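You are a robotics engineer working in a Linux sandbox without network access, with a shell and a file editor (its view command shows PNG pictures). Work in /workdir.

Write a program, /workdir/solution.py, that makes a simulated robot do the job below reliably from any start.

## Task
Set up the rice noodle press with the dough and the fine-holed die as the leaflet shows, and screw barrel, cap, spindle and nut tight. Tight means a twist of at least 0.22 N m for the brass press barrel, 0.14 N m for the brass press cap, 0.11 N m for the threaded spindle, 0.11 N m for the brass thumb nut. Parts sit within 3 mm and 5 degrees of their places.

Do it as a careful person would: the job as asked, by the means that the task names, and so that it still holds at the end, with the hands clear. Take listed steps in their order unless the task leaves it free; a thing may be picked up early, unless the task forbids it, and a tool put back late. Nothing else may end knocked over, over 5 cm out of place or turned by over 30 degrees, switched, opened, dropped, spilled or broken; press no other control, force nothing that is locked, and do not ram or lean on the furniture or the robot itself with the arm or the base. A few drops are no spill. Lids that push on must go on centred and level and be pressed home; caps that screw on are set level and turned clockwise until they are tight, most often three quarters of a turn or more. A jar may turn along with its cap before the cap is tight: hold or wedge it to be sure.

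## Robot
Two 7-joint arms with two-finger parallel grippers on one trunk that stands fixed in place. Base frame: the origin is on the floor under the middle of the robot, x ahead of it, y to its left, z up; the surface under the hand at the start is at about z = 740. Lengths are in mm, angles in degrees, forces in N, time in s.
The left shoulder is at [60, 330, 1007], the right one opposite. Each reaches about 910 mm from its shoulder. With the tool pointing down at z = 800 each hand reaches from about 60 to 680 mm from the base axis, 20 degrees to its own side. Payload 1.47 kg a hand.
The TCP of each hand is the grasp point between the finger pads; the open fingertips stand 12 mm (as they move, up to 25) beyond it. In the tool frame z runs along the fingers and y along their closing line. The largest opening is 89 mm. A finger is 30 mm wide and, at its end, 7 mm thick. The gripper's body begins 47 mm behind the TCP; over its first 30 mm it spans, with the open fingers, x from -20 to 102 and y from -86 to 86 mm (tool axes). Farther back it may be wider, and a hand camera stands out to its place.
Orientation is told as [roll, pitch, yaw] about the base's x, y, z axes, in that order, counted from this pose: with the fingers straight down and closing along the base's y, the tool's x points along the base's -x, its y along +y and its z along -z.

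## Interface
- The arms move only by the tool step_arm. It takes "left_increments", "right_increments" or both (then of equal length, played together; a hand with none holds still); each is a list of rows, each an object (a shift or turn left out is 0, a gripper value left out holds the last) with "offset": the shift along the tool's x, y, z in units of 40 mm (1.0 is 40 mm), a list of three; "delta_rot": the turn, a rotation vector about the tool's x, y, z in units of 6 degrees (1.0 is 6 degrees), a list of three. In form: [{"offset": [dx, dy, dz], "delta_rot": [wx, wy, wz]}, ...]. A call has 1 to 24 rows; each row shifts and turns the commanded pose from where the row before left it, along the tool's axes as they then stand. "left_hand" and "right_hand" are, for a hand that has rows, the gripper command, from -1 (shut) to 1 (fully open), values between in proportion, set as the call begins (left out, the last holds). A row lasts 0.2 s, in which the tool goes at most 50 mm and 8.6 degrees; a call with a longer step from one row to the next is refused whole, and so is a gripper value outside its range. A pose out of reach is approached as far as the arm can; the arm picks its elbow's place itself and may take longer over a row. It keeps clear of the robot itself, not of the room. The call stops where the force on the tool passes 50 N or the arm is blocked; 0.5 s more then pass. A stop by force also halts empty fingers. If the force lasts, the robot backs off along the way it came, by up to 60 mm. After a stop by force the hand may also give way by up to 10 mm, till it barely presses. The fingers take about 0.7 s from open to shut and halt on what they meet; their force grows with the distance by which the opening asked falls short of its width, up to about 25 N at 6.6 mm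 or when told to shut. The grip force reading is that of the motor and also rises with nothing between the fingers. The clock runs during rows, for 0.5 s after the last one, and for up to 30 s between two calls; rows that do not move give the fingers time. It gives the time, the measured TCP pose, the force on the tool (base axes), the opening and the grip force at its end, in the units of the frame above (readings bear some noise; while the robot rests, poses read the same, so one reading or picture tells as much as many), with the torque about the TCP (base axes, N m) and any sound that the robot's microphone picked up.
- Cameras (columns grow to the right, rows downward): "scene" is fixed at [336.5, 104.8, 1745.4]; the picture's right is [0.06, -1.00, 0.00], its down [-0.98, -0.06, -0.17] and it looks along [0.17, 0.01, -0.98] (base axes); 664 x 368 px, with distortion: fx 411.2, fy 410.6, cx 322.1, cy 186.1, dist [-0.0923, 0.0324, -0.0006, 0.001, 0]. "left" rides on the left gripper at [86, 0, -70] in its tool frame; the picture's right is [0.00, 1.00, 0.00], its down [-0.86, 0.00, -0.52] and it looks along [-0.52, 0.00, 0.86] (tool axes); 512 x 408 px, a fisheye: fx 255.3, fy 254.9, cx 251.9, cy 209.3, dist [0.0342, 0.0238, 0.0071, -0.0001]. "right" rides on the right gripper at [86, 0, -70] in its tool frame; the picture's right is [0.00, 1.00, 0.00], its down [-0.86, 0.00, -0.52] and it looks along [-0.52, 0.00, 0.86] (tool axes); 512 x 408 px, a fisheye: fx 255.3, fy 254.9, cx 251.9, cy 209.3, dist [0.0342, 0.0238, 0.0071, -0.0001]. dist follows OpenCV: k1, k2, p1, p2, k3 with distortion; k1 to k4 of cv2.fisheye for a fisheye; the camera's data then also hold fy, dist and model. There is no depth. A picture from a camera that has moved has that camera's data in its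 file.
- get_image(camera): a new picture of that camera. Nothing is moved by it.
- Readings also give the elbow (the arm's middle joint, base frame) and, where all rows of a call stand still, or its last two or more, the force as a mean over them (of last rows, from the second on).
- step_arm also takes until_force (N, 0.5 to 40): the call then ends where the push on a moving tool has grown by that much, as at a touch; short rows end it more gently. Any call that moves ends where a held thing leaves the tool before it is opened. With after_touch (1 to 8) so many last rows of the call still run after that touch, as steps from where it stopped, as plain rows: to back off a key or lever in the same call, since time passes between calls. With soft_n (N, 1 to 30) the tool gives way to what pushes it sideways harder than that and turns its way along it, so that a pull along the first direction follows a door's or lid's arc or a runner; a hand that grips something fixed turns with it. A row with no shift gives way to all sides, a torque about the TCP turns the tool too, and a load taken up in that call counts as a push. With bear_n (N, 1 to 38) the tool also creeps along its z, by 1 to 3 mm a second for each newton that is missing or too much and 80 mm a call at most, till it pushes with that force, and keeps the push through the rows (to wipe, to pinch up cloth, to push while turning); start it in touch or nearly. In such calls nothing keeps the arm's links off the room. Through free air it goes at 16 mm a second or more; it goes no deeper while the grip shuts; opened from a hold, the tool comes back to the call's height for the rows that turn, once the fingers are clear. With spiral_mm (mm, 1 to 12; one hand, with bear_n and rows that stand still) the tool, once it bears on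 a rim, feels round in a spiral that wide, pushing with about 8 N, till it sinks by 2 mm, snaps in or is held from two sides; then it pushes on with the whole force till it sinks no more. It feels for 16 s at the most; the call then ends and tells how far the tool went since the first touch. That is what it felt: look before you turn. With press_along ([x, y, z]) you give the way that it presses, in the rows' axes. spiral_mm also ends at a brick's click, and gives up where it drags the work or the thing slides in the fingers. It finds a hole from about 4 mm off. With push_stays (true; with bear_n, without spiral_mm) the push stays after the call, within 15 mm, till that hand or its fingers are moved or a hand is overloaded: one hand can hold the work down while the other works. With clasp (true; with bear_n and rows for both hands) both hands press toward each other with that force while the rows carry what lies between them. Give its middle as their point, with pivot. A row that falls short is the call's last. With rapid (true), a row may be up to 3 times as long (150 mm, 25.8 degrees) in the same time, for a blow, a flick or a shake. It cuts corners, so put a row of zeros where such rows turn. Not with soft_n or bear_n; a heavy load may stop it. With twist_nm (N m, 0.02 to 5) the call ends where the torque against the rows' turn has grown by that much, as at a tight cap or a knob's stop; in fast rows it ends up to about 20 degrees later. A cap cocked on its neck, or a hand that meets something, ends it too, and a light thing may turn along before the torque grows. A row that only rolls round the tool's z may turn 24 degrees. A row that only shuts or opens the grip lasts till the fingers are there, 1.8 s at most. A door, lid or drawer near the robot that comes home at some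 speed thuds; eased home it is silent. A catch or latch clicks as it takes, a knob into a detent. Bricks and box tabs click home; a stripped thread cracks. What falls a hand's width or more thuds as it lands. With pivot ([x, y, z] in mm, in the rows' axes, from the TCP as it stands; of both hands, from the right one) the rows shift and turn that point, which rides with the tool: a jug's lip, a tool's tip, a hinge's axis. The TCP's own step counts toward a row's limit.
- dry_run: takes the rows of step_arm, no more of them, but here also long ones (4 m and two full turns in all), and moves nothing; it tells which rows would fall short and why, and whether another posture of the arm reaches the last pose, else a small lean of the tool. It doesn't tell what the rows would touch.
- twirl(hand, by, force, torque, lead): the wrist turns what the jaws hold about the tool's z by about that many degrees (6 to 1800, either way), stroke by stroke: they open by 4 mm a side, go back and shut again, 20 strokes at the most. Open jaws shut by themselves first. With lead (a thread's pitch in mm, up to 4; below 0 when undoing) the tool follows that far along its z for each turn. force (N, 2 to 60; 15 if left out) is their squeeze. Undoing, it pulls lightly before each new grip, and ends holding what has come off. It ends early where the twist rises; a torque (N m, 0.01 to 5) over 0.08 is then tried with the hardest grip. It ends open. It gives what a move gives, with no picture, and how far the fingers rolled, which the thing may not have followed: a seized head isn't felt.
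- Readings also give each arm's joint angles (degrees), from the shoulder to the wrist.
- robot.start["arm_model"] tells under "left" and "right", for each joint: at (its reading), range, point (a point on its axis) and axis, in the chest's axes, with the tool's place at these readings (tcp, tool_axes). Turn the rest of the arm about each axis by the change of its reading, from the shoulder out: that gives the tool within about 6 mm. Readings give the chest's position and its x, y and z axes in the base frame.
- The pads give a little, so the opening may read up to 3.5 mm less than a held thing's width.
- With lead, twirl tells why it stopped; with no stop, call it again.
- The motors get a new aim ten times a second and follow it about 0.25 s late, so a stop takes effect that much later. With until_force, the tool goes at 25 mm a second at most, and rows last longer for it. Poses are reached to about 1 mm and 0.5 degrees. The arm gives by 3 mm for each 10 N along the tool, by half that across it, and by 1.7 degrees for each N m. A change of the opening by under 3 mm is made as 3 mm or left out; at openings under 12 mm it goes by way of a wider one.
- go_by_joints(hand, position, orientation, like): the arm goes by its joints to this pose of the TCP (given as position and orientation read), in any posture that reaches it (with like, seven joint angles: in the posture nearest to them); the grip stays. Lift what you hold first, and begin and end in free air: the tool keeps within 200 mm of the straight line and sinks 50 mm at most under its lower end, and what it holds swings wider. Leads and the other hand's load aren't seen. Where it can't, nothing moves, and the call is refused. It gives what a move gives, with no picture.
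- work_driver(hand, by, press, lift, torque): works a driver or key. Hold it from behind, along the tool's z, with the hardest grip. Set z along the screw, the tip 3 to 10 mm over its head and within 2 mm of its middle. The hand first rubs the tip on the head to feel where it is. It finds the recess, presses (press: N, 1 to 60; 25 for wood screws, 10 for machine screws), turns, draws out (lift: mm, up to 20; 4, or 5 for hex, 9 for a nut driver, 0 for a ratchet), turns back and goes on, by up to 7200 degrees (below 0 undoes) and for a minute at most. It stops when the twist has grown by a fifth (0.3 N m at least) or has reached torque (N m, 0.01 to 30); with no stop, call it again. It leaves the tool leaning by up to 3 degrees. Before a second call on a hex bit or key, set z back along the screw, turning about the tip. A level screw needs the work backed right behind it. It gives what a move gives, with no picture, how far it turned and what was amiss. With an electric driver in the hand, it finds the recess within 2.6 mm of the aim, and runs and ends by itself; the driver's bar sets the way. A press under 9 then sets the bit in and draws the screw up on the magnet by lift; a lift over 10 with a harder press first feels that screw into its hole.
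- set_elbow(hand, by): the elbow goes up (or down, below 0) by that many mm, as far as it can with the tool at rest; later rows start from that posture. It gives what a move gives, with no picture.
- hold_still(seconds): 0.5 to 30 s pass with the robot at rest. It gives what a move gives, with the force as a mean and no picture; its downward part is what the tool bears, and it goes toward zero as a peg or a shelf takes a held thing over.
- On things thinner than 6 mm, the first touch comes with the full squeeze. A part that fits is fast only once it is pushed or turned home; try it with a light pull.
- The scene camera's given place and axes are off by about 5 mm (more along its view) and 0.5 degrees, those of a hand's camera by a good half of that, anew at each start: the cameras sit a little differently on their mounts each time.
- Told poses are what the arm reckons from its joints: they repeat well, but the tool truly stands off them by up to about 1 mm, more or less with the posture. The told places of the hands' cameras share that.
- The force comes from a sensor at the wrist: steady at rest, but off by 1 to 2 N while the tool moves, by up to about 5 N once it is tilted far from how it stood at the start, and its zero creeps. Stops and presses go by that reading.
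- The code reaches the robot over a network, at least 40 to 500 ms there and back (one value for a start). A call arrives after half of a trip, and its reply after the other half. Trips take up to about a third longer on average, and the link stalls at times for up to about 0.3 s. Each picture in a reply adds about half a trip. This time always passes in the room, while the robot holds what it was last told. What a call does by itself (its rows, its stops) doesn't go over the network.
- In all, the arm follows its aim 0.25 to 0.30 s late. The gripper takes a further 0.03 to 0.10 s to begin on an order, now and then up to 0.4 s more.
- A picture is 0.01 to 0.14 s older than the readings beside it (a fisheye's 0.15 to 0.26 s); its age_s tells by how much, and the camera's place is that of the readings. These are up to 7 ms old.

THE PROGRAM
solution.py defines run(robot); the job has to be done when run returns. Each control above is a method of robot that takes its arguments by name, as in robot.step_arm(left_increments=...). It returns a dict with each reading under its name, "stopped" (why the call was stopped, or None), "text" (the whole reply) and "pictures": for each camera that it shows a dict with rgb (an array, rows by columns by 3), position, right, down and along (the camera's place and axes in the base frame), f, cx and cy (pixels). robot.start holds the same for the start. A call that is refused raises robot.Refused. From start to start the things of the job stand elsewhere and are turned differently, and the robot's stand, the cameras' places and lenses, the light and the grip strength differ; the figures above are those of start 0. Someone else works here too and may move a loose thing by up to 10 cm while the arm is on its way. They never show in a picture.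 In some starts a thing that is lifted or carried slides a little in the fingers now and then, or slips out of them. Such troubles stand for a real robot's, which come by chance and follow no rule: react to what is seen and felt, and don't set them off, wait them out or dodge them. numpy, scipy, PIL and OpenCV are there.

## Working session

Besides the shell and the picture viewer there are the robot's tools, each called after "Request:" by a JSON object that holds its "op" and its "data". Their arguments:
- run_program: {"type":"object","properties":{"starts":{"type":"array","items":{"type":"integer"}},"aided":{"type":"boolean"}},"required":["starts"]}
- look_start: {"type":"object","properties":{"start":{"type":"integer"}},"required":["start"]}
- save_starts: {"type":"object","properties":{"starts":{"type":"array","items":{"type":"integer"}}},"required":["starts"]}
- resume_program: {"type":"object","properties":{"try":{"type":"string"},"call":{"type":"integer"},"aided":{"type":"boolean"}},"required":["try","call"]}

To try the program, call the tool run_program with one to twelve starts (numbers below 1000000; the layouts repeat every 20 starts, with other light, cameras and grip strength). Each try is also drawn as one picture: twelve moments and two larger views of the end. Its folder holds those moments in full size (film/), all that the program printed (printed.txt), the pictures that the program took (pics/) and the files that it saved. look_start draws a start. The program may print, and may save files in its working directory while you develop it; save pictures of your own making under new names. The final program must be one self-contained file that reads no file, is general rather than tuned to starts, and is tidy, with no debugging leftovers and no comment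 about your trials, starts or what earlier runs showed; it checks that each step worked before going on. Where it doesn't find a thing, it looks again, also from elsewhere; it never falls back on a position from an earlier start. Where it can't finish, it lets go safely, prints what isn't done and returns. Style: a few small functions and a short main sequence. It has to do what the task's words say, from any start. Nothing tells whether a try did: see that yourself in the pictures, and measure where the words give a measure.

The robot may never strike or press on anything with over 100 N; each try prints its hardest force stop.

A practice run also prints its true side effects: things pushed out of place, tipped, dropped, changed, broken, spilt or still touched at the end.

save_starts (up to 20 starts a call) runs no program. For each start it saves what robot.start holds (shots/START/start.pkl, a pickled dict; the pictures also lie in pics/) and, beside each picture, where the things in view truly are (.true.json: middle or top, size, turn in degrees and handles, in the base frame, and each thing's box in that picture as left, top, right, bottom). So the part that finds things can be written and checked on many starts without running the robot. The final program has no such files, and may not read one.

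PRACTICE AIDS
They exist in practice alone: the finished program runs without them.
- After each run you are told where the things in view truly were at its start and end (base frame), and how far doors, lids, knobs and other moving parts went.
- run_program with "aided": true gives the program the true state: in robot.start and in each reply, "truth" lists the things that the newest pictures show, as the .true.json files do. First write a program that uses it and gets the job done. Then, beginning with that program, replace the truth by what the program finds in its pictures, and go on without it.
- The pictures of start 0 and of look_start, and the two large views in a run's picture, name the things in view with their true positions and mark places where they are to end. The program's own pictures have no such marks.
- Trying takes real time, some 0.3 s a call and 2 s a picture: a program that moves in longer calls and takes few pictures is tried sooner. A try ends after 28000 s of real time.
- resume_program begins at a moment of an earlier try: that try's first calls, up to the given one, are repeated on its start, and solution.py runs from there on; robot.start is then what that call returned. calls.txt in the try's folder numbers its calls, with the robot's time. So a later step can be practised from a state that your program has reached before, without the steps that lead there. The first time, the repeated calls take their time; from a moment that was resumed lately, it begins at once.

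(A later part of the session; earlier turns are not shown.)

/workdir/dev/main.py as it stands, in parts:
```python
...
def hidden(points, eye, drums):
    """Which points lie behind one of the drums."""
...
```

```bash
cd /workdir && for s in $(seq 110 121); do echo "$s printed=$(wc -c < runs/029_start$s/printed.txt) pics=$(ls runs/029_start$s/pics/*.png | wc -l)"; done; ls runs/029_start110 runs/029_start110/film; head -c 1500 runs/029_start110/calls.txt; echo; cat tmp/p1.py; cmp solution.py dev/main.py && echo same
```

```text
110 printed=0 pics=58
111 printed=0 pics=54
112 printed=0 pics=55
113 printed=0 pics=53
114 printed=0 pics=54
115 printed=0 pics=54
116 printed=0 pics=54
117 printed=0 pics=53
118 printed=0 pics=53
119 printed=0 pics=53
120 printed=0 pics=62
121 printed=0 pics=58
runs/029_start110:
calls.txt
film
film.png
pics
printed.txt
solution.py

runs/029_start110/film:
00_0s.png
01_36s.png
02_68s.png
03_110s.png
04_156s.png
05_194s.png
06_270s.png
07_336s.png
08_467s.png
09_648s.png
10_719s.png
11_816s.png
1 0.9 s step_arm
2 1.3 s get_image
3 2.4 s step_arm
4 2.7 s get_image
5 5.2 s step_arm
6 10.8 s step_arm
7 12.9 s step_arm
8 13.9 s step_arm
9 14.1 s get_image
10 15.8 s step_arm
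11 16.8 s step_arm
12 17.0 s get_image
13 20.7 s step_arm
14 21.7 s step_arm
15 21.9 s get_image
16 23.3 s step_arm
17 24.3 s step_arm
18 24.6 s get_image
19 28.5 s step_arm
20 29.4 s step_arm
21 29.7 s get_image
22 31.1 s step_arm
23 32.2 s step_arm
24 32.4 s get_image
25 35.6 s step_arm
26 38.1 s step_arm
27 40.0 s step_arm
28 40.2 s get_image
29 42.9 s step_arm
30 43.9 s step_arm
31 44.1 s get_image
32 47.0 s step_arm
33 52.1 s step_arm
34 53.1 s step_arm
35 53.4 s get_image
36 55.3 s step_arm
37 56.3 s step_arm
38 56.5 s get_image
39 60.2 s step_arm
40 61.2 s step_arm
41 61.5 s get_image
42 62.8 s step_arm
43 63.8 s step_arm
44 64.0 s get_image
45 68.0 s step_arm
46 69.1 s step_arm
47 69.3 s get_image
48 70.7 s step_arm
49 71.7 s step_arm
50 71.9 s get_image
51 75.3 s step_arm
52 77.1 s step_arm
53 78.2 s step_arm
54 78.5 s get_image
55 80.5 s step_arm
56 81.5 s step_arm
57 81.8 s get_image
58 91.7 s step_arm
59 98.0 s step_arm
60 98.9 s step_arm
61 99.2 s get_image
62 100.4 s step_arm
63 102.1 s step_arm
64 103.1 s step_arm
65 103.3 s get_image
66 104.5 s step_arm
67 105.6 s step_arm
68 107.6 s step_arm
69 109.9 s step_arm
70 115.9 s step_arm
71 116.9 s step_arm
72 120.5 s step_arm
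73 121.6 s step_arm
74 123.7 s step_arm
75 127.5 s step_arm
76 131.4 s step_arm
77 137.3 s step_arm
78 138.3 s step
import sys,glob,cv2,numpy as np
ims=[]
for a in sys.argv[2:]:
    s,lo,hi,*st=a.split(',')
    F=sorted(glob.glob(f'runs/{sys.argv[1]}_start{s}/pics/*.png'))
    for i in range(int(lo),min(int(hi),len(F)),int(st[0]) if st else 1):
        im=cv2.resize(cv2.imread(F[i]),(256,204),interpolation=cv2.INTER_AREA); cv2.putText(im,f'{s} #{i} '+F[i].split('/')[-1][:5],(2,14),0,.5,(255,255,0),1); ims.append(im)
while len(ims)%7: ims.append(ims[0]*0)
cv2.imwrite('tmp/a.png',np.vstack([np.hstack(ims[i:i+7]) for i in range(0,len(ims),7)]))
same
```

View /workdir/runs/029_start120/film.png

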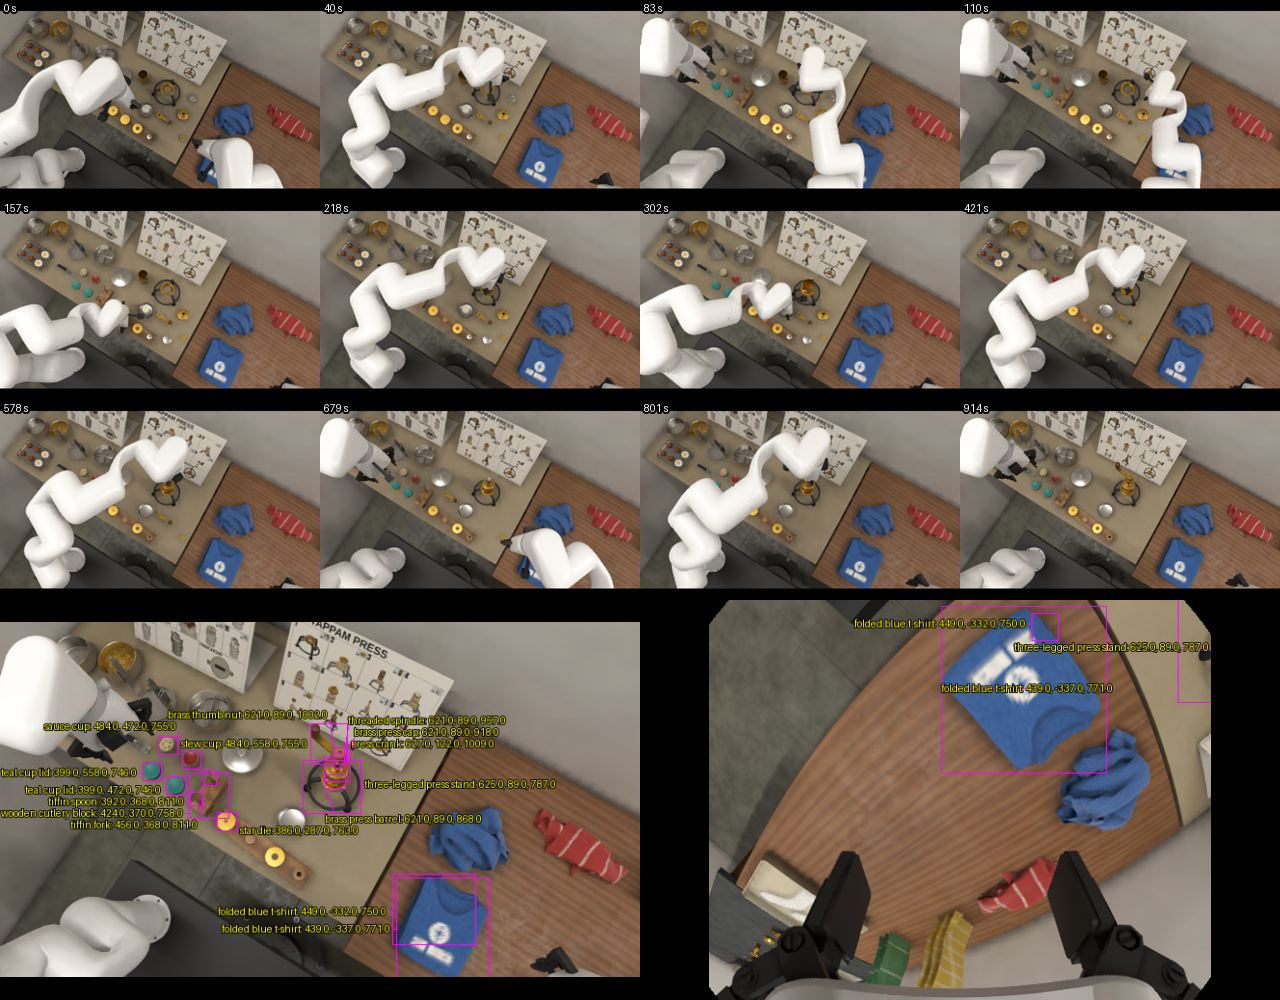

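```bash
cd /workdir && python tmp/p1.py 029 120,18,62 && cp tmp/a.png tmp/a120.png && python tmp/p1.py 029 110,18,58 && cp tmp/a.png tmp/a110.png && python tmp/p1.py 029 121,18,58 && cp tmp/a.png tmp/a121.png; grep -hv "step_arm$\|get_image$" runs/029_start*/calls.txt | head -40
```

```text
(no output)
```

View /workdir/tmp/a120.png

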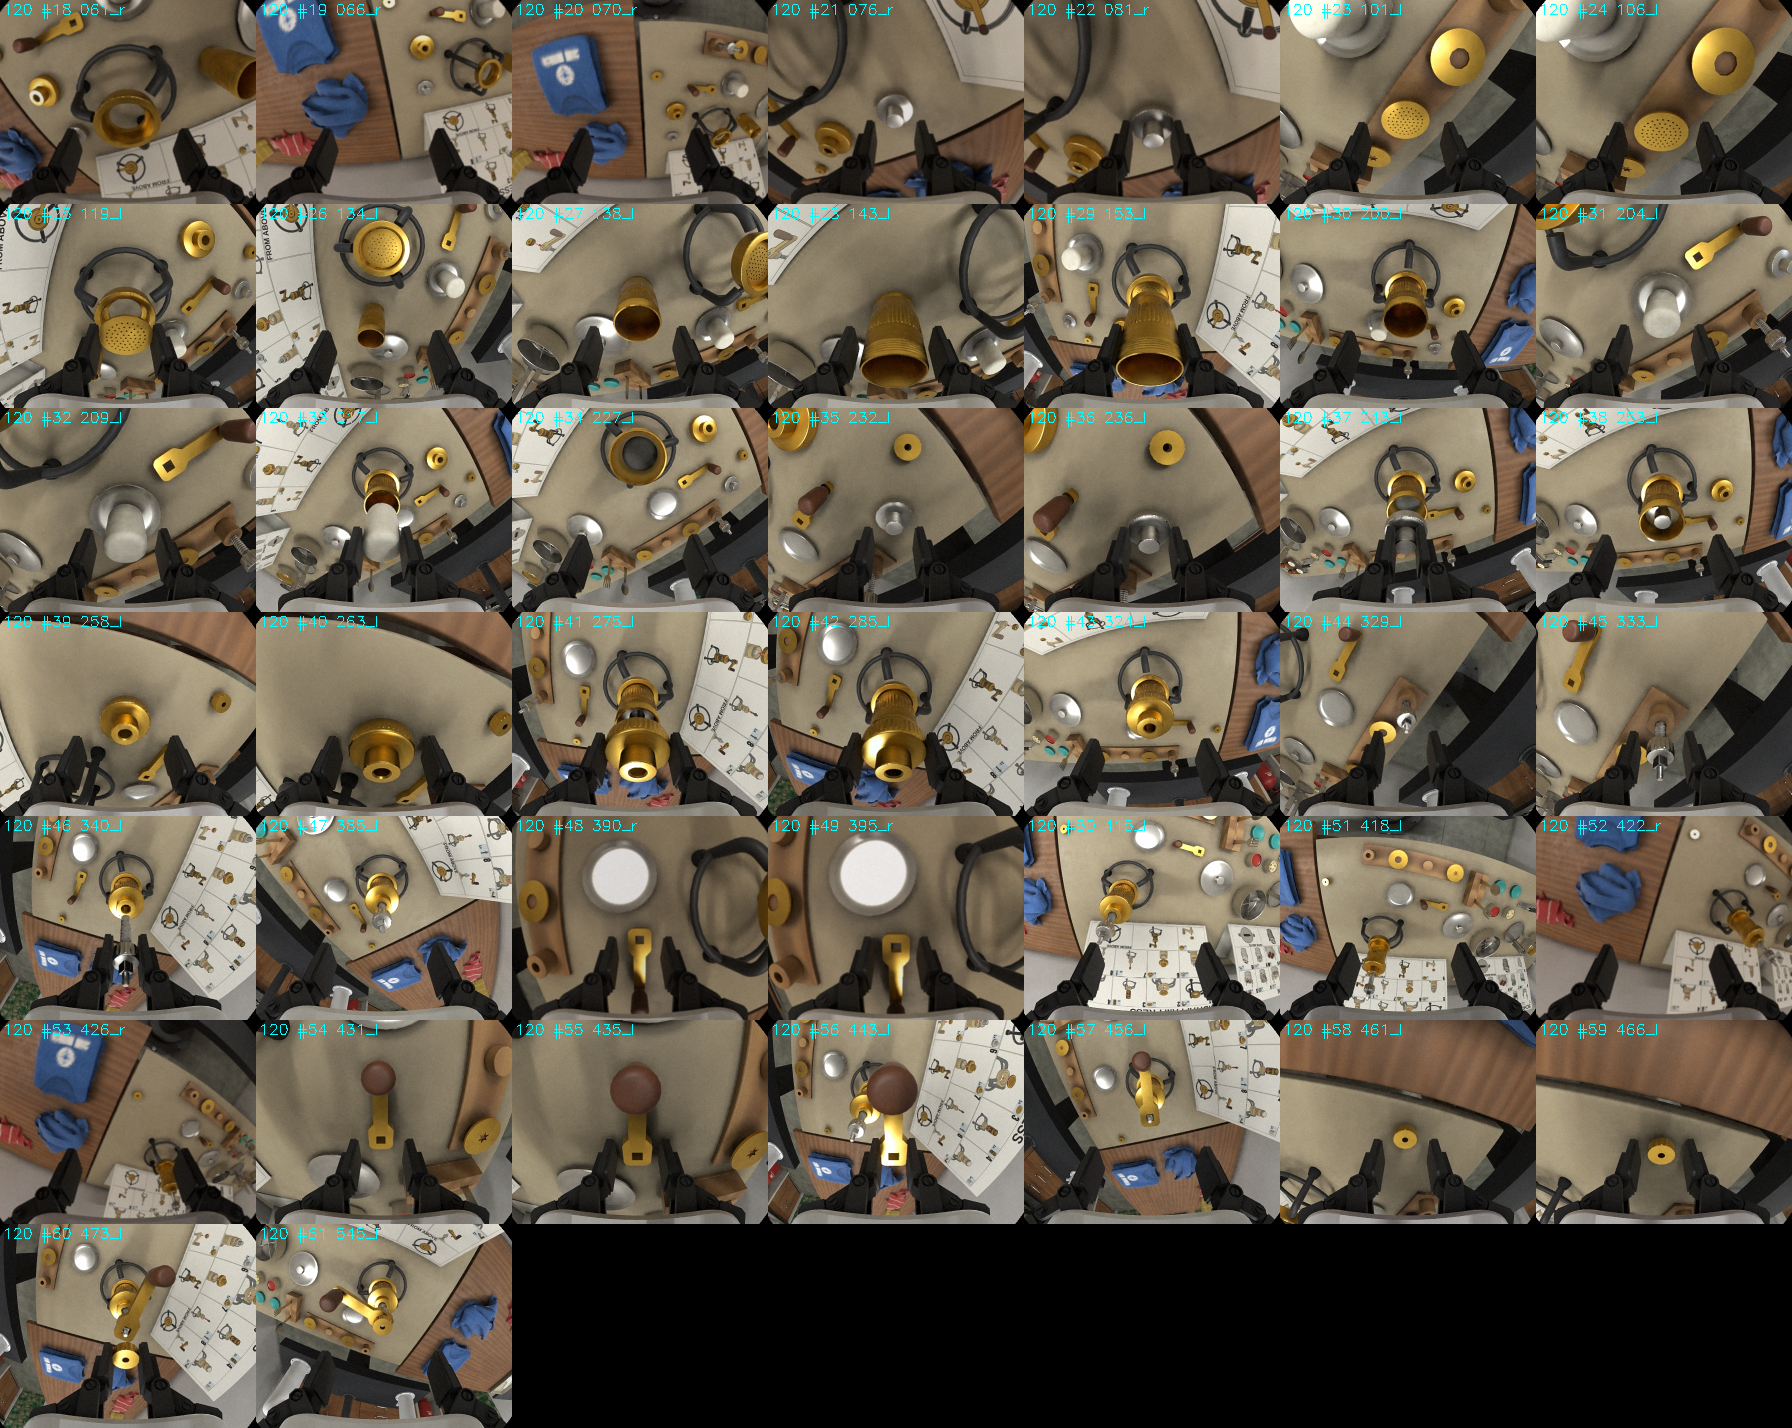

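View /workdir/tmp/a110.png

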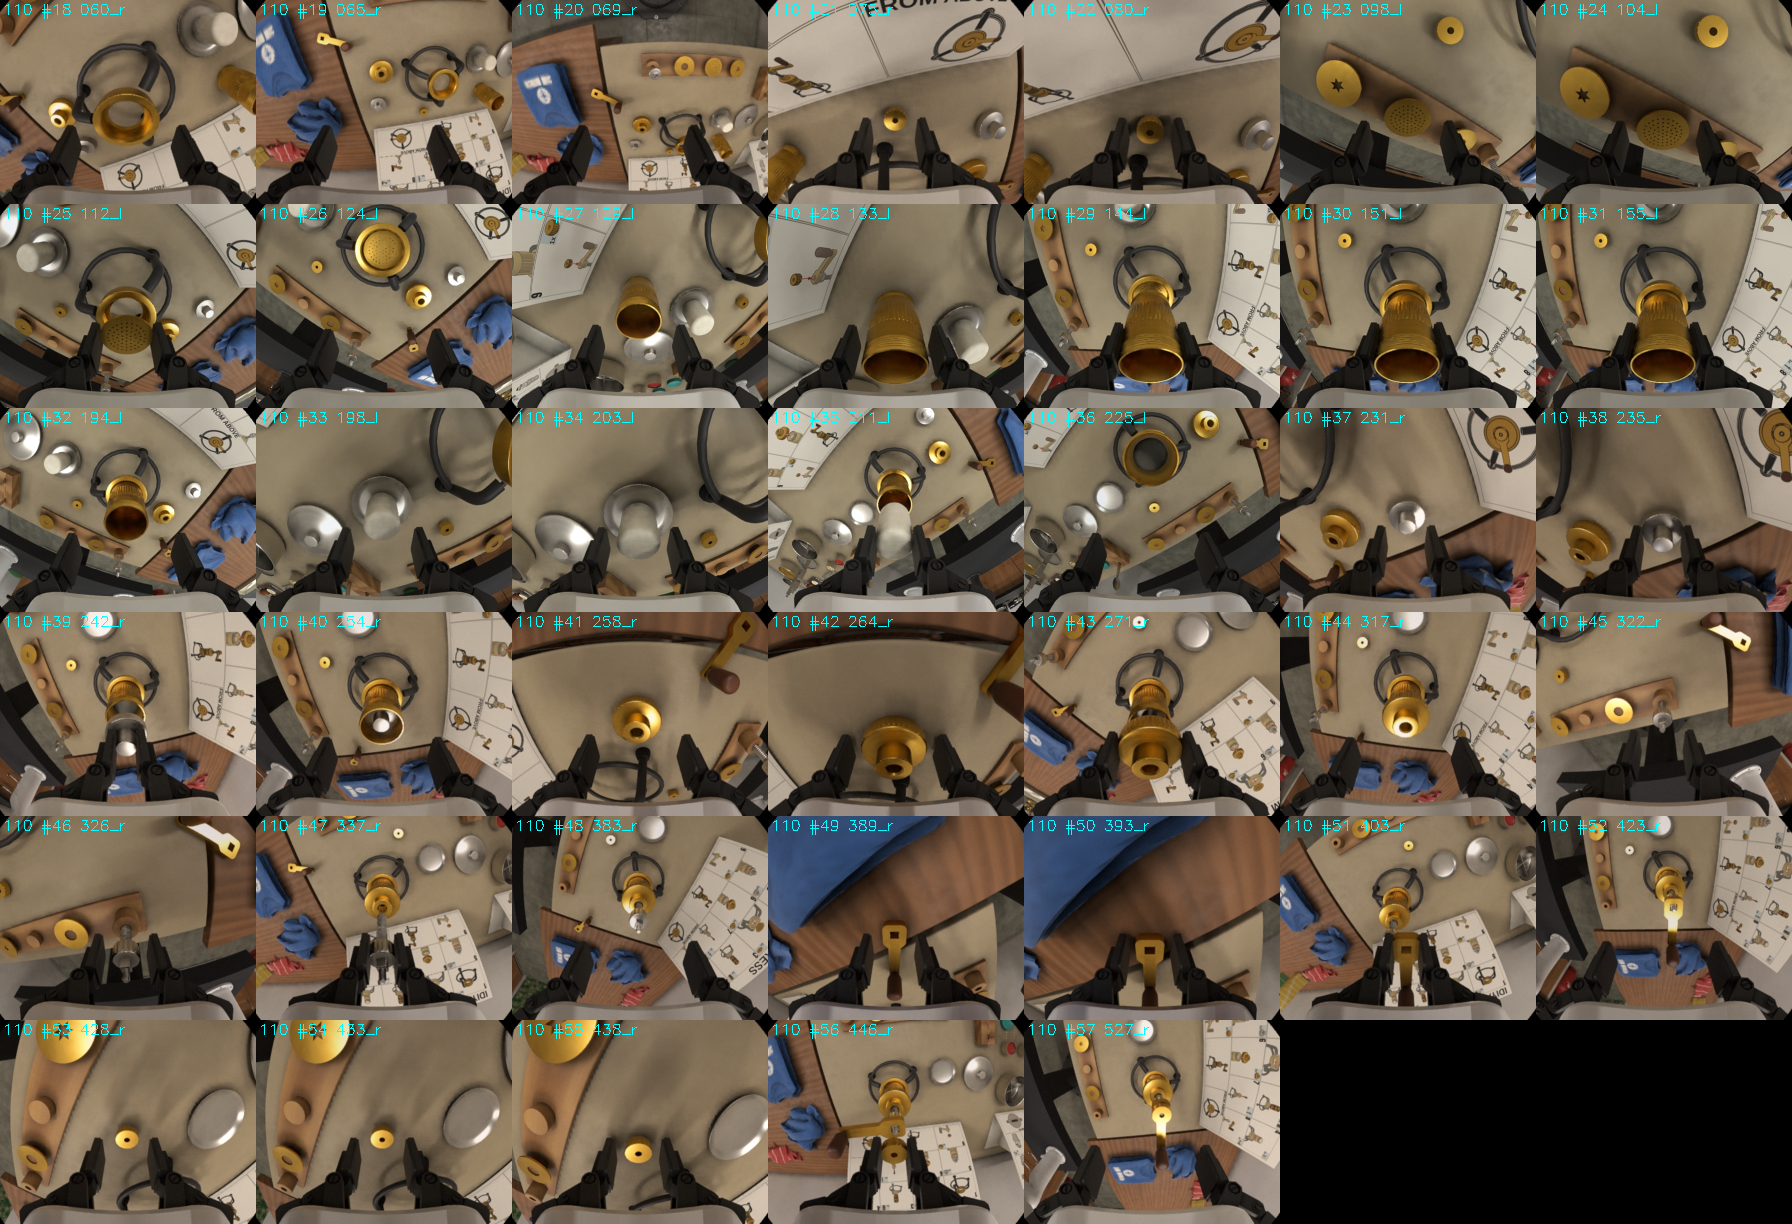

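View /workdir/tmp/a121.png

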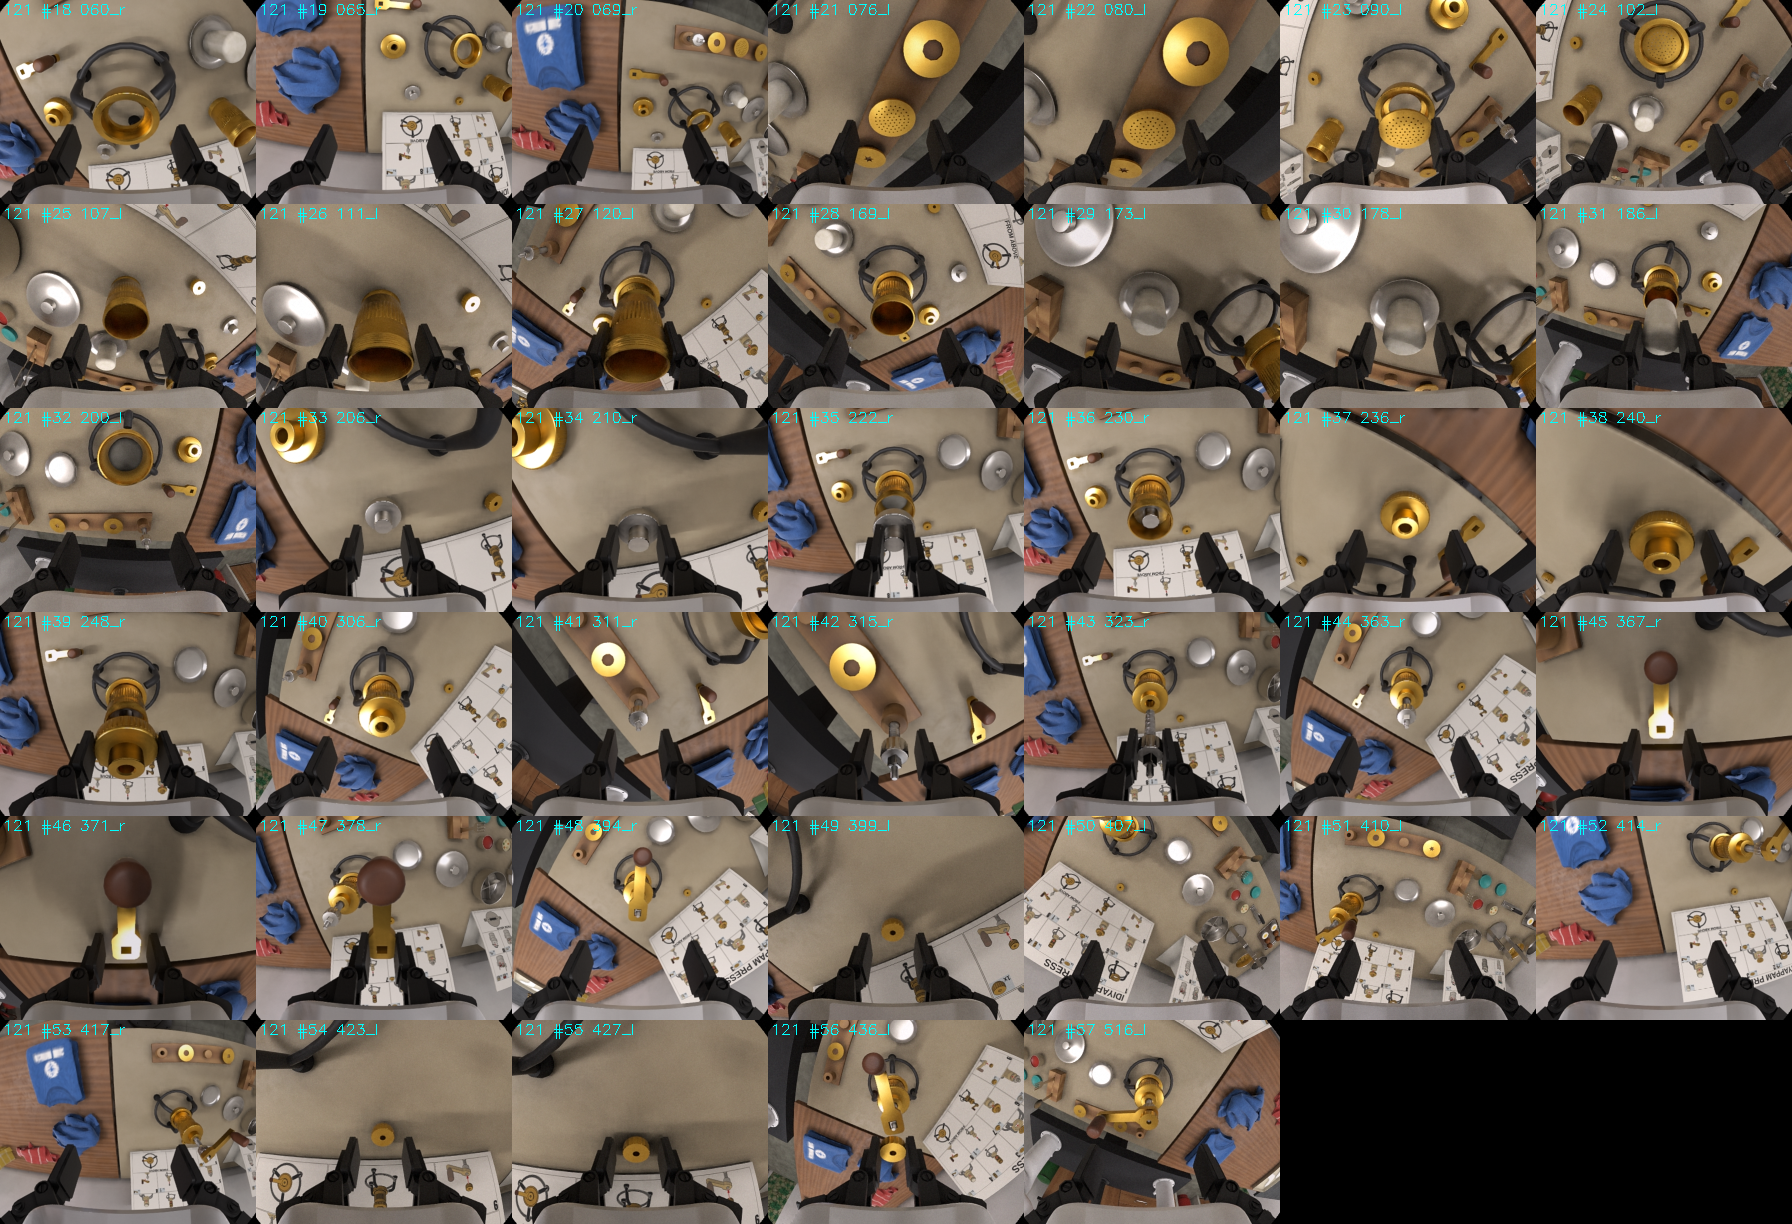

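```bash
cd /workdir && grep get_image runs/029_start121/calls.txt | sed -n '45,49p'; n=$(grep get_image runs/029_start121/calls.txt | sed -n '47p' | cut -d' ' -f1); sed -n "$((n-3)),$((n+8))p" runs/029_start121/calls.txt
cat > tmp/p2.py <<'E'
import glob,cv2,numpy as np
rows=[]
for s in (111,112,113,114,115,116,117,118,119):
    F=sorted(glob.glob(f'runs/029_start{s}/pics/*.png')); row=[]
    for i in (24,25,32,33,36,37,len(F)-1):
        im=cv2.imread(F[i])[0:300,106:406]; im=cv2.resize(im,(190,190),interpolation=cv2.INTER_AREA); cv2.putText(im,f'{s} #{i}',(2,14),0,.5,(255,255,0),1); row.append(im)
    rows.append(np.hstack(row))
cv2.imwrite('tmp/hidden.png',np.vstack(rows))
E
python tmp/p2.py
```

```text
334 505.8 s get_image
349 529.8 s get_image
354 551.1 s get_image
361 566.9 s get_image
364 569.7 s get_image
351 536.8 s step_arm
352 550.0 s step_arm
353 550.9 s step_arm
354 551.1 s get_image
355 552.2 s step_arm
356 554.9 s step_arm
357 557.2 s step_arm
358 562.8 s step_arm
359 565.9 s step_arm
360 566.8 s step_arm
361 566.9 s get_image
362 568.7 s step_arm
```

View /workdir/tmp/hidden.png

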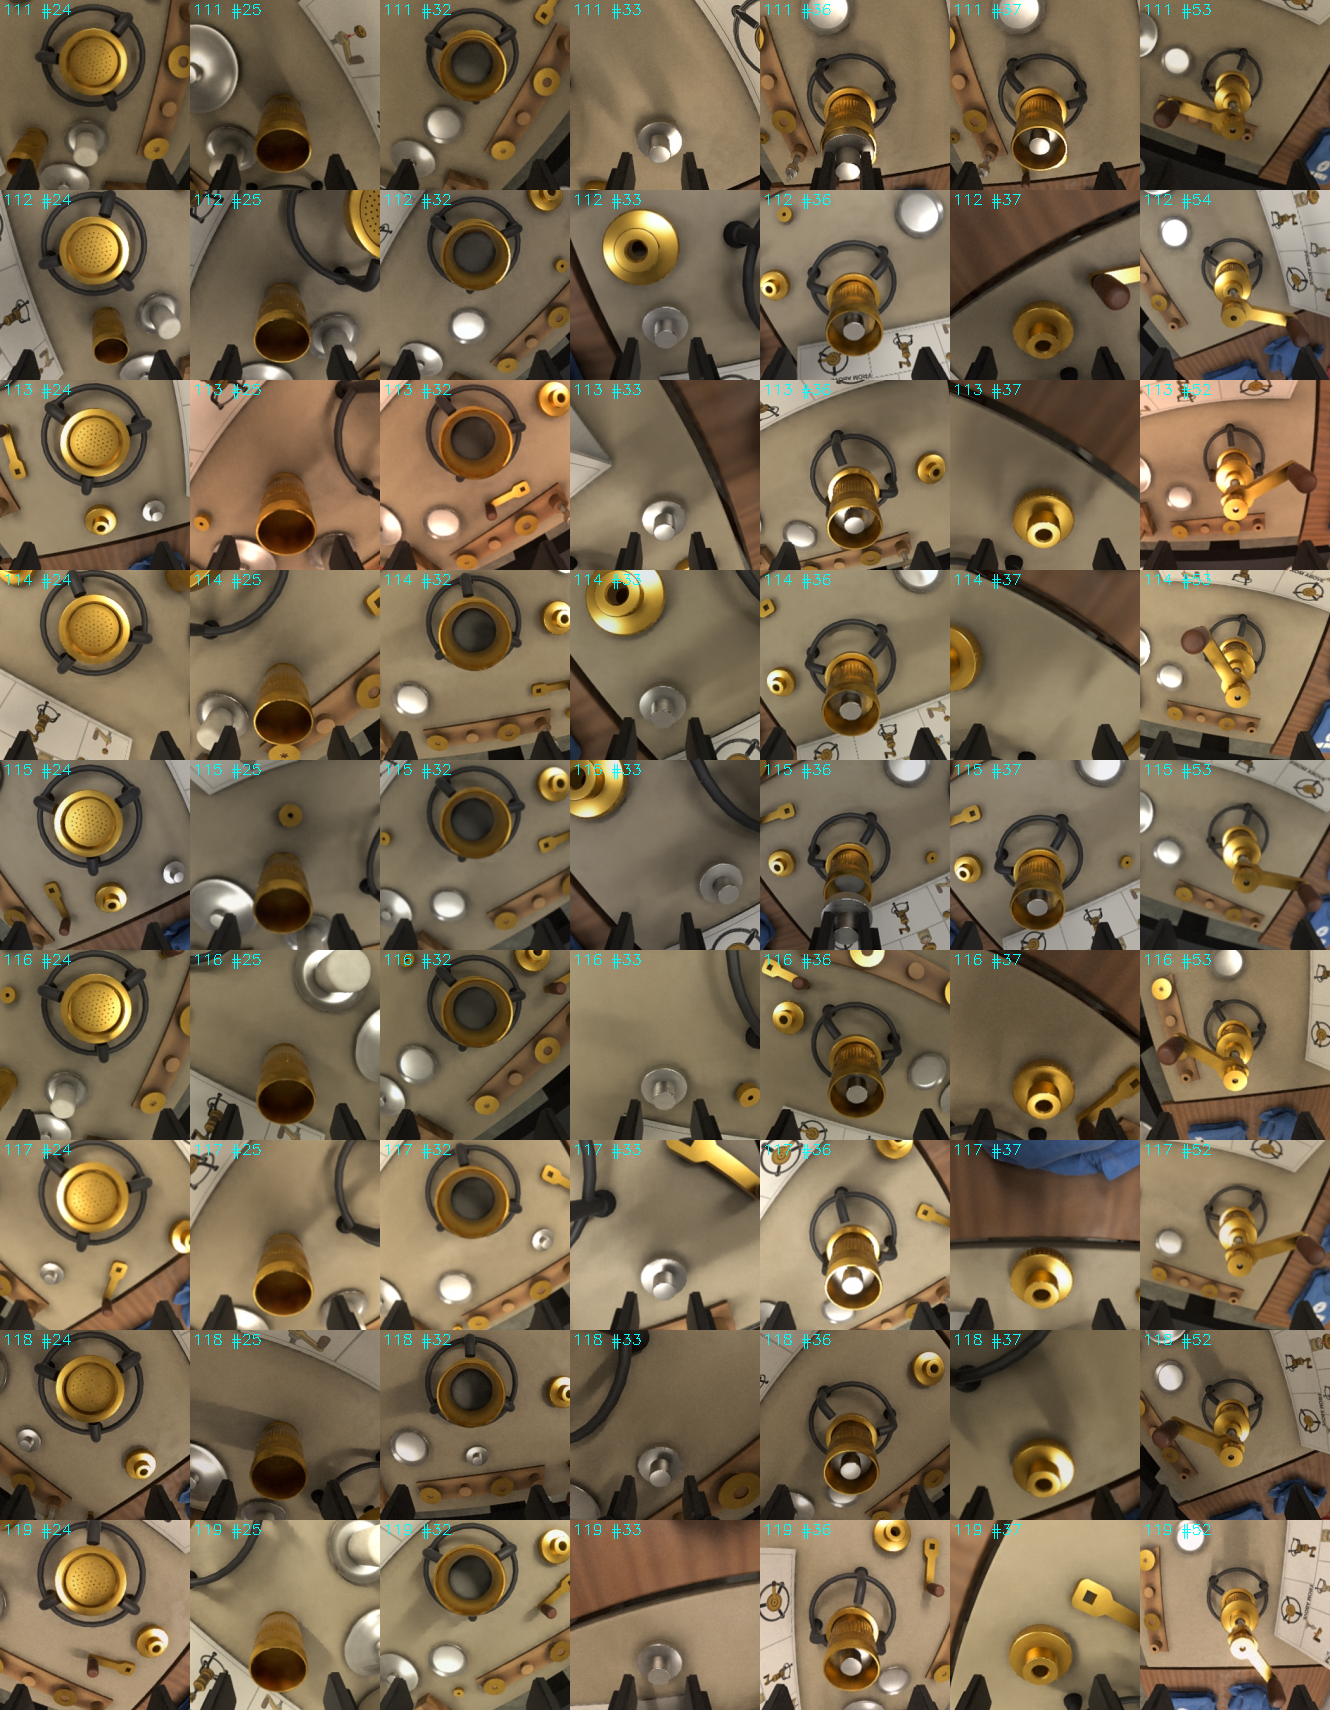

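```bash
cd /workdir && cp solution.py dev/main_029.py && printf 'def run(robot):\n    print(robot.start["stopped"])\n    print(robot.start["text"][:900])\n' > solution.py
```

```text
(no output)
```

Request:
{"op": "resume_program", "data": {"try": "029_start121", "call": 356}}

```text
start 121: the program ran to its end; ended at 555 s after 0 calls; force stops 0; side effects: none; picture: runs/030_start121/film.png
truly, at the start (base frame, mm): three-legged press stand middle [530.0, 16.0, 787.0], turned -90.0 degrees; fine-holed die middle [327.0, 115.0, 763.0], turned 95.0 degrees; rice dough roll middle [474.0, 167.0, 771.0], turned 112.0 degrees; steel piston middle [665.0, -63.0, 755.0], turned 158.0 degrees; press crank middle [447.0, -124.0, 765.0], turned 89.0 degrees; brass press barrel middle [609.0, 198.0, 785.0], turned 23.0 degrees; brass press cap middle [544.0, -125.0, 757.0], turned 15.0 degrees; threaded spindle middle [340.0, -45.0, 796.0], turned 95.0 degrees; brass thumb nut middle [683.0, 96.0, 747.0], turned 32.0 degrees; tiffin fork middle [406.0, 318.0, 811.0], turned -90.0 degrees; tiffin spoon middle [342.0, 318.0, 811.0], turned -90.0 degrees; star die middle [321.0, 197.0, 763.0], turned 95.0 degrees; small steel saucer middle [474.0, 167.0, 745.0], turned 112.0 degrees; wooden cutlery block middle [374.0, 320.0, 758.0], turned -90.0 degrees; wide-holed die middle [334.0, 33.0, 763.0], turned 95.0 degrees; wooden die board middle [330.0, 79.0, 758.0], turned -85.0 degrees
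truly, at the end (base frame, mm): three-legged press stand middle [530.0, 15.0, 787.0], turned -91.0 degrees; fine-holed die middle [525.0, 15.0, 821.0], turned 94.0 degrees; rice dough roll middle [526.0, 17.0, 850.0], turned 82.0 degrees; steel piston middle [526.0, 16.0, 893.0], turned 161.0 degrees; press crank middle [501.0, 45.0, 1005.0], turned 130.0 degrees; brass press barrel middle [526.0, 15.0, 868.0], turned 119.0 degrees; brass press cap middle [526.0, 15.0, 918.0], turned -98.0 degrees; threaded spindle middle [526.0, 15.0, 957.0], turned -140.0 degrees; brass thumb nut middle [683.0, 96.0, 747.0], turned 32.0 degrees; leaflet middle [826.0, 70.0, 873.0], turned -89.0 degrees; small steel saucer middle [474.0, 167.0, 745.0], turned 112.0 degrees; tiffin carrier lid middle [524.0, 310.0, 754.0], turned 90.0 degrees; folded blue t-shirt middle [389.0, -387.0, 771.0], turned -89.0 degrees; folded blue t-shirt middle [399.0, -383.0, 750.0], turned -91.0 degrees; tiffin fork middle [406.0, 318.0, 811.0], turned -90.0 degrees; wide-holed die middle [334.0, 33.0, 763.0], turned 95.0 degrees
stopped in row 6 (left hand): the arm was blocked (forearm on something outside); the commanded pose is now the measured one
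time: 554.9
left_position: [689.3, 100.1, 805.1]
left_orientation: [0.5, -1.3, -29.8]
left_contact_force: [-0.1, -0.4, -0.4]
left_ft_torque: [0.06, -0.01, -0.01]
left_grip_width: 42.8
left_gripper_force: 0.1
left_joint angles: [-123.4, -73.5, 107.1, 68.1, 68.5, 79.7, 142.9]
left_elbow: [258.9, 118.9, 1074.9]
right_position: [400.4, -450.4, 1088.9]
right_orientation: [-0.2, 0.3, -102.8]
right_contact_force: [-0.4, 0.4, -0.9]
right_ft_torque: [-0.08, -0.05, 0.0]
right_grip_width: 88.7
right_gripper_force: 0.0
right_joint angles: [-12.7, -22.6, -5.5, 119.0, -1.8, 83.7, -94.8]
right_elbow: [-3.9, -321.1, 1298.0]
left joints allow a turn about the tool's z of: [330.0, -30.0]
the left forearm leant on something, up to 58 N
chest position: [-0.0, 0.1, 1007.0]
chest axes: [[1.0, 0.0, 0.0], [0.0, 1.0, 0.0], [0.0, 0.0, 1.0]]
hardest press of base, trunk or arm so far: 58 N
stops so far: 1
stopped
```

```bash
cd /workdir && cp dev/main_029.py solution.py && cat dev/build.sh dev/lg.sh; ls dev; grep -l "leant" runs/*/printed.txt runs/*/*.txt runs/*/*.log 2>/dev/null | sort -u | head -50; ls runs/025_start*/ | head -30
```

```text
#!/bin/bash
# build.sh [extra files]: debug build with pictures at the handover
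cd /workdir/dev; (sed 's/^        close_on(taker, name, part.width)$/        taker.look(); giver.look(); close_on(taker, name, part.width)/; s/^    close_on(arm, name, fallen.width)$/    arm.look(); close_on(arm, name, fallen.width)/' main.py; cat "$@" wrap.py) > ../solution.py
#!/bin/bash
# lg.sh run start pattern
grep -E "$3" /workdir/runs/$(printf %03d $1)_start$2/log.txt | sed -E 's/stopped in row ([0-9]+) \((left|right) hand\): /r\1 /; s/the force on the tool changed.*/touch/; s/; the commanded.*//; s/, /,/g; s/ j \[.*,(-?[0-9]+)\]/ j7 \1/; s/ +/ /g' | cut -c1-${4:-200}
aided1.py
ba.py
build.sh
cam.py
data.py
drop.py
drop2.py
drop3.py
ed.py
fall.py
lg.sh
lib0.py
main.py
main_012.py
main_013.py
main_015.py
main_024.py
main_026.py
main_029.py
mont.py
p1.py
vis.py
vt.py
wrap.py
runs/027_start50/log.txt
runs/027_start56/log.txt
runs/030_start121/printed.txt
calls.txt
film
film.png
printed.txt
solution.py
```

View /workdir/runs/030_start121/film.png

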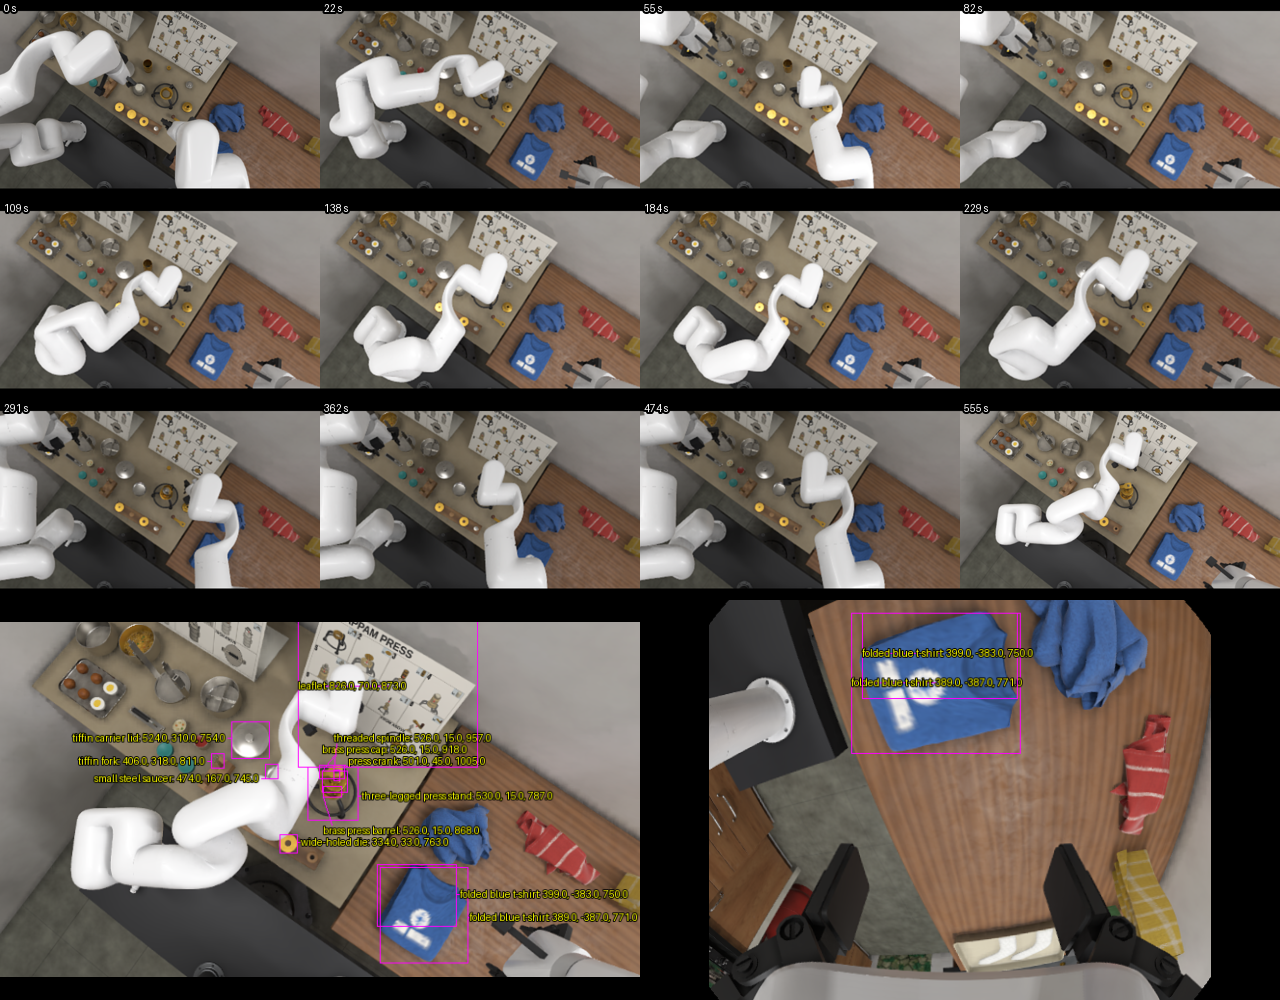

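```bash
cd /workdir && cat dev/wrap.py; grep -c "" runs/024_start*/log.txt | head -3; sed -n 100,104p $(ls runs/024_start*/log.txt | head -1) | cut -c1-300; echo; grep -o "was blocked ([^)]*)" runs/*/log.txt | sort | uniq -c; grep -c "set_elbow\|go_by_joints" runs/*/calls.txt | grep -v ":0"; ls runs | sed 's/_start.*//' | uniq -c | tr '\n' ' '
```

```text
# ---- development logging
import pickle, sys, time, traceback
np.set_printoptions(precision=1, suppress=True, linewidth=250)
_run = run
def _stack():
    f, names, part = sys._getframe(2), [], ''
    while f and f.f_code.co_name != 'run':
        n = f.f_code.co_name
        if n not in ('persist', '<genexpr>', 'step', 'call', '_look', 'cross', 'install'): names.append(n)
        if n in ('install', 'make_handy'): part = f.f_locals['name']
        f = f.f_back
    return part + ':' + '>'.join(names[::-1])
class _Spy:
    def __init__(s, robot):
        s.r, s.start, s.Refused = robot, robot.start, robot.Refused
        s.log = open('log.txt', 'w'); s.truth = {}; s.D = []; s.n = 0; s.note(robot.start); s.t = 0
    def note(s, rep):
        t = rep.get('truth')
        if t:
            for x in (t.get('things', t) if isinstance(t, dict) else t): s.truth[x['name']] = x
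    def __getattr__(s, name):
        def call(**kw):
            rep = getattr(s.r, name)(**kw); s.n += 1; s.note(rep)
            if name != 'get_image':
                h = kw.get('hand') or ('left' if 'left_increments' in kw else 'right'); s.t = rep['time']
                extra = [l for l in rep['text'].split('\n') if not l.startswith(('left_', 'right_', 'chest', 'time', 'left joints', 'right joints', 'taken'))]
                print(s.n, s.t, _stack(), h[0], rep[h + '_position'], rep[h + '_orientation'], 'F', rep[h + '_contact_force'], 'T', rep[h + '_ft_torque'], 'w', rep[h + '_grip_width'], rep[h + '_gripper_force'],
                      'j', [round(j) for j in rep[h + '_joint angles']][::2], *['!! ' + e[:170] for e in extra], file=s.log, flush=True)
            return rep
        return call
def run(robot):
    spy = _Spy(robot); look = Arm.look; benches = []
    init = Bench.__init__
    def _init(self, r): benches.append(self); init(self, r)
    Bench.__init__ = _init
    def _look(self):
        v = look(self); tag = _stack(); k = {'die': 'fine'}.get(tag.split(':')[0], tag.split(':')[0]); b = benches[0]
        spy.D.append(dict(tag=tag, n=spy.n, hand=self.hand, pic={**v.picture, 'rgb': cv2.imencode('.png', v.picture['rgb'])[1]}, tcp=self.at + TABLE, R=self.axes, w=self.width, mount=self.mount, white=self.white, truth=dict(spy.truth),
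                          press=b.press, fitted=list(b.fitted), loose={k: tuple(p) for k, p in b.places.items()}))
        out = []
        for n, t in spy.truth.items():
            if k and k in n: out += ['TRUE', t['centre'], 'bottom', t['foot_top_z'][0] - 740, 'tilt', t['tilt'], 'yaw', t['yaw'], 'rel', (np.array(t['centre']) - TABLE - self.at) @ self.axes]
            if 'press stand' in n:
                a = np.radians(t['yaw'] + 90); out += ['ring', np.array(t['centre'][:2]) - 4.5 * np.array([np.cos(a), np.sin(a)]), t['yaw'], 'known', b.press]
        print(spy.n, 'LOOK', len(spy.D) - 1, tag, *out, file=spy.log, flush=True)
        return v
    Arm.look = _look
    note = Hold.note
    def _note(self, pose, tool):
        old = getattr(self, 'offset', None), getattr(self, 'axes', None); note(self, pose, tool)
        if old[0] is not None: print('SLID', spy.n, spy.t, _stack(), self.offset - old[0], turn_between(old[1], self.axes))
    Hold.note = _note
    def _trouble(self, text):
        Exception.__init__(self, text); print('TROUBLE', spy.n, spy.t, _stack(), text[:60]); print('TROUBLE', _stack(), text, file=spy.log, flush=True)
    Trouble.__init__ = _trouble
    try:
        _run(spy)
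    finally:
        pickle.dump(spy.D, open('data.pkl', 'wb')); pickle.dump(benches[0].clutter, open('clutter.pkl', 'wb')); print('calls', spy.n, 'time', spy.t, 'cpu', round(time.process_time()))
runs/024_start40/log.txt:758
runs/024_start41/log.txt:967
runs/024_start42/log.txt:1085
99 181.8 :find_press>fresh_views>look_round>travel>move r [599.4, -148.7, 990.8] [0.2, 0.0, -6.0] F [0.2, 0.1, 0.2] T [-0.01, 0.01, 0.01] w 88.8 0.2 j [20, -2, 1, -156]
100 182.9 :find_press>fresh_views>look_round>look r [599.0, -149.1, 990.6] [0.3, 0.0, -6.2] F [-0.2, 0.0, 0.0] T [0.01, -0.03, 0.01] w 88.8 0.1 j [20, -2, 1, -156]
101 LOOK 24 :find_press>fresh_views>look_round ring [620.5  88.8] -87.0 known [621.2  88.1   0. ]
102 185.4 :find_press>fresh_views>look_round>travel>move r [430.0, -150.3, 989.4] [-0.3, -0.1, -4.7] F [0.2, 0.1, -0.1] T [-0.01, 0.03, 0.01] w 88.8 0.1 j [24, 2, 0, -150]
103 186.5 :find_press>fresh_views>look_round>look r [430.5, -150.2, 989.8] [-0.3, 0.1, -4.7] F [0.0, 0.1, 0.1] T [-0.01, -0.01, 0.01] w 88.8 0.0 j [24, 2, 0, -150]

      1 runs/027_start50/log.txt:was blocked (hand on something outside)
runs/012_start4/calls.txt:1
runs/013_start11/calls.txt:2
runs/014_start5/calls.txt:1
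runs/016_start29/calls.txt:1
runs/020_start10/calls.txt:2
runs/020_start35/calls.txt:1
runs/024_start41/calls.txt:1
runs/024_start45/calls.txt:1
runs/025_start55/calls.txt:1
runs/027_start50/calls.txt:2
runs/028_start42/calls.txt:1
runs/028_start50/calls.txt:3
runs/028_start65/calls.txt:1
runs/028_start68/calls.txt:5
      1 002       1 003       1 004       1 005       1 006       1 007       1 008       4 009       1 010      10 011       3 012      12 013      12 014       7 015      12 016       1 017       1 018       1 019      12 020       1 021       1 022       1 023      12 024       1 025      10 026      12 027      10 028      12 029       1 030 
```

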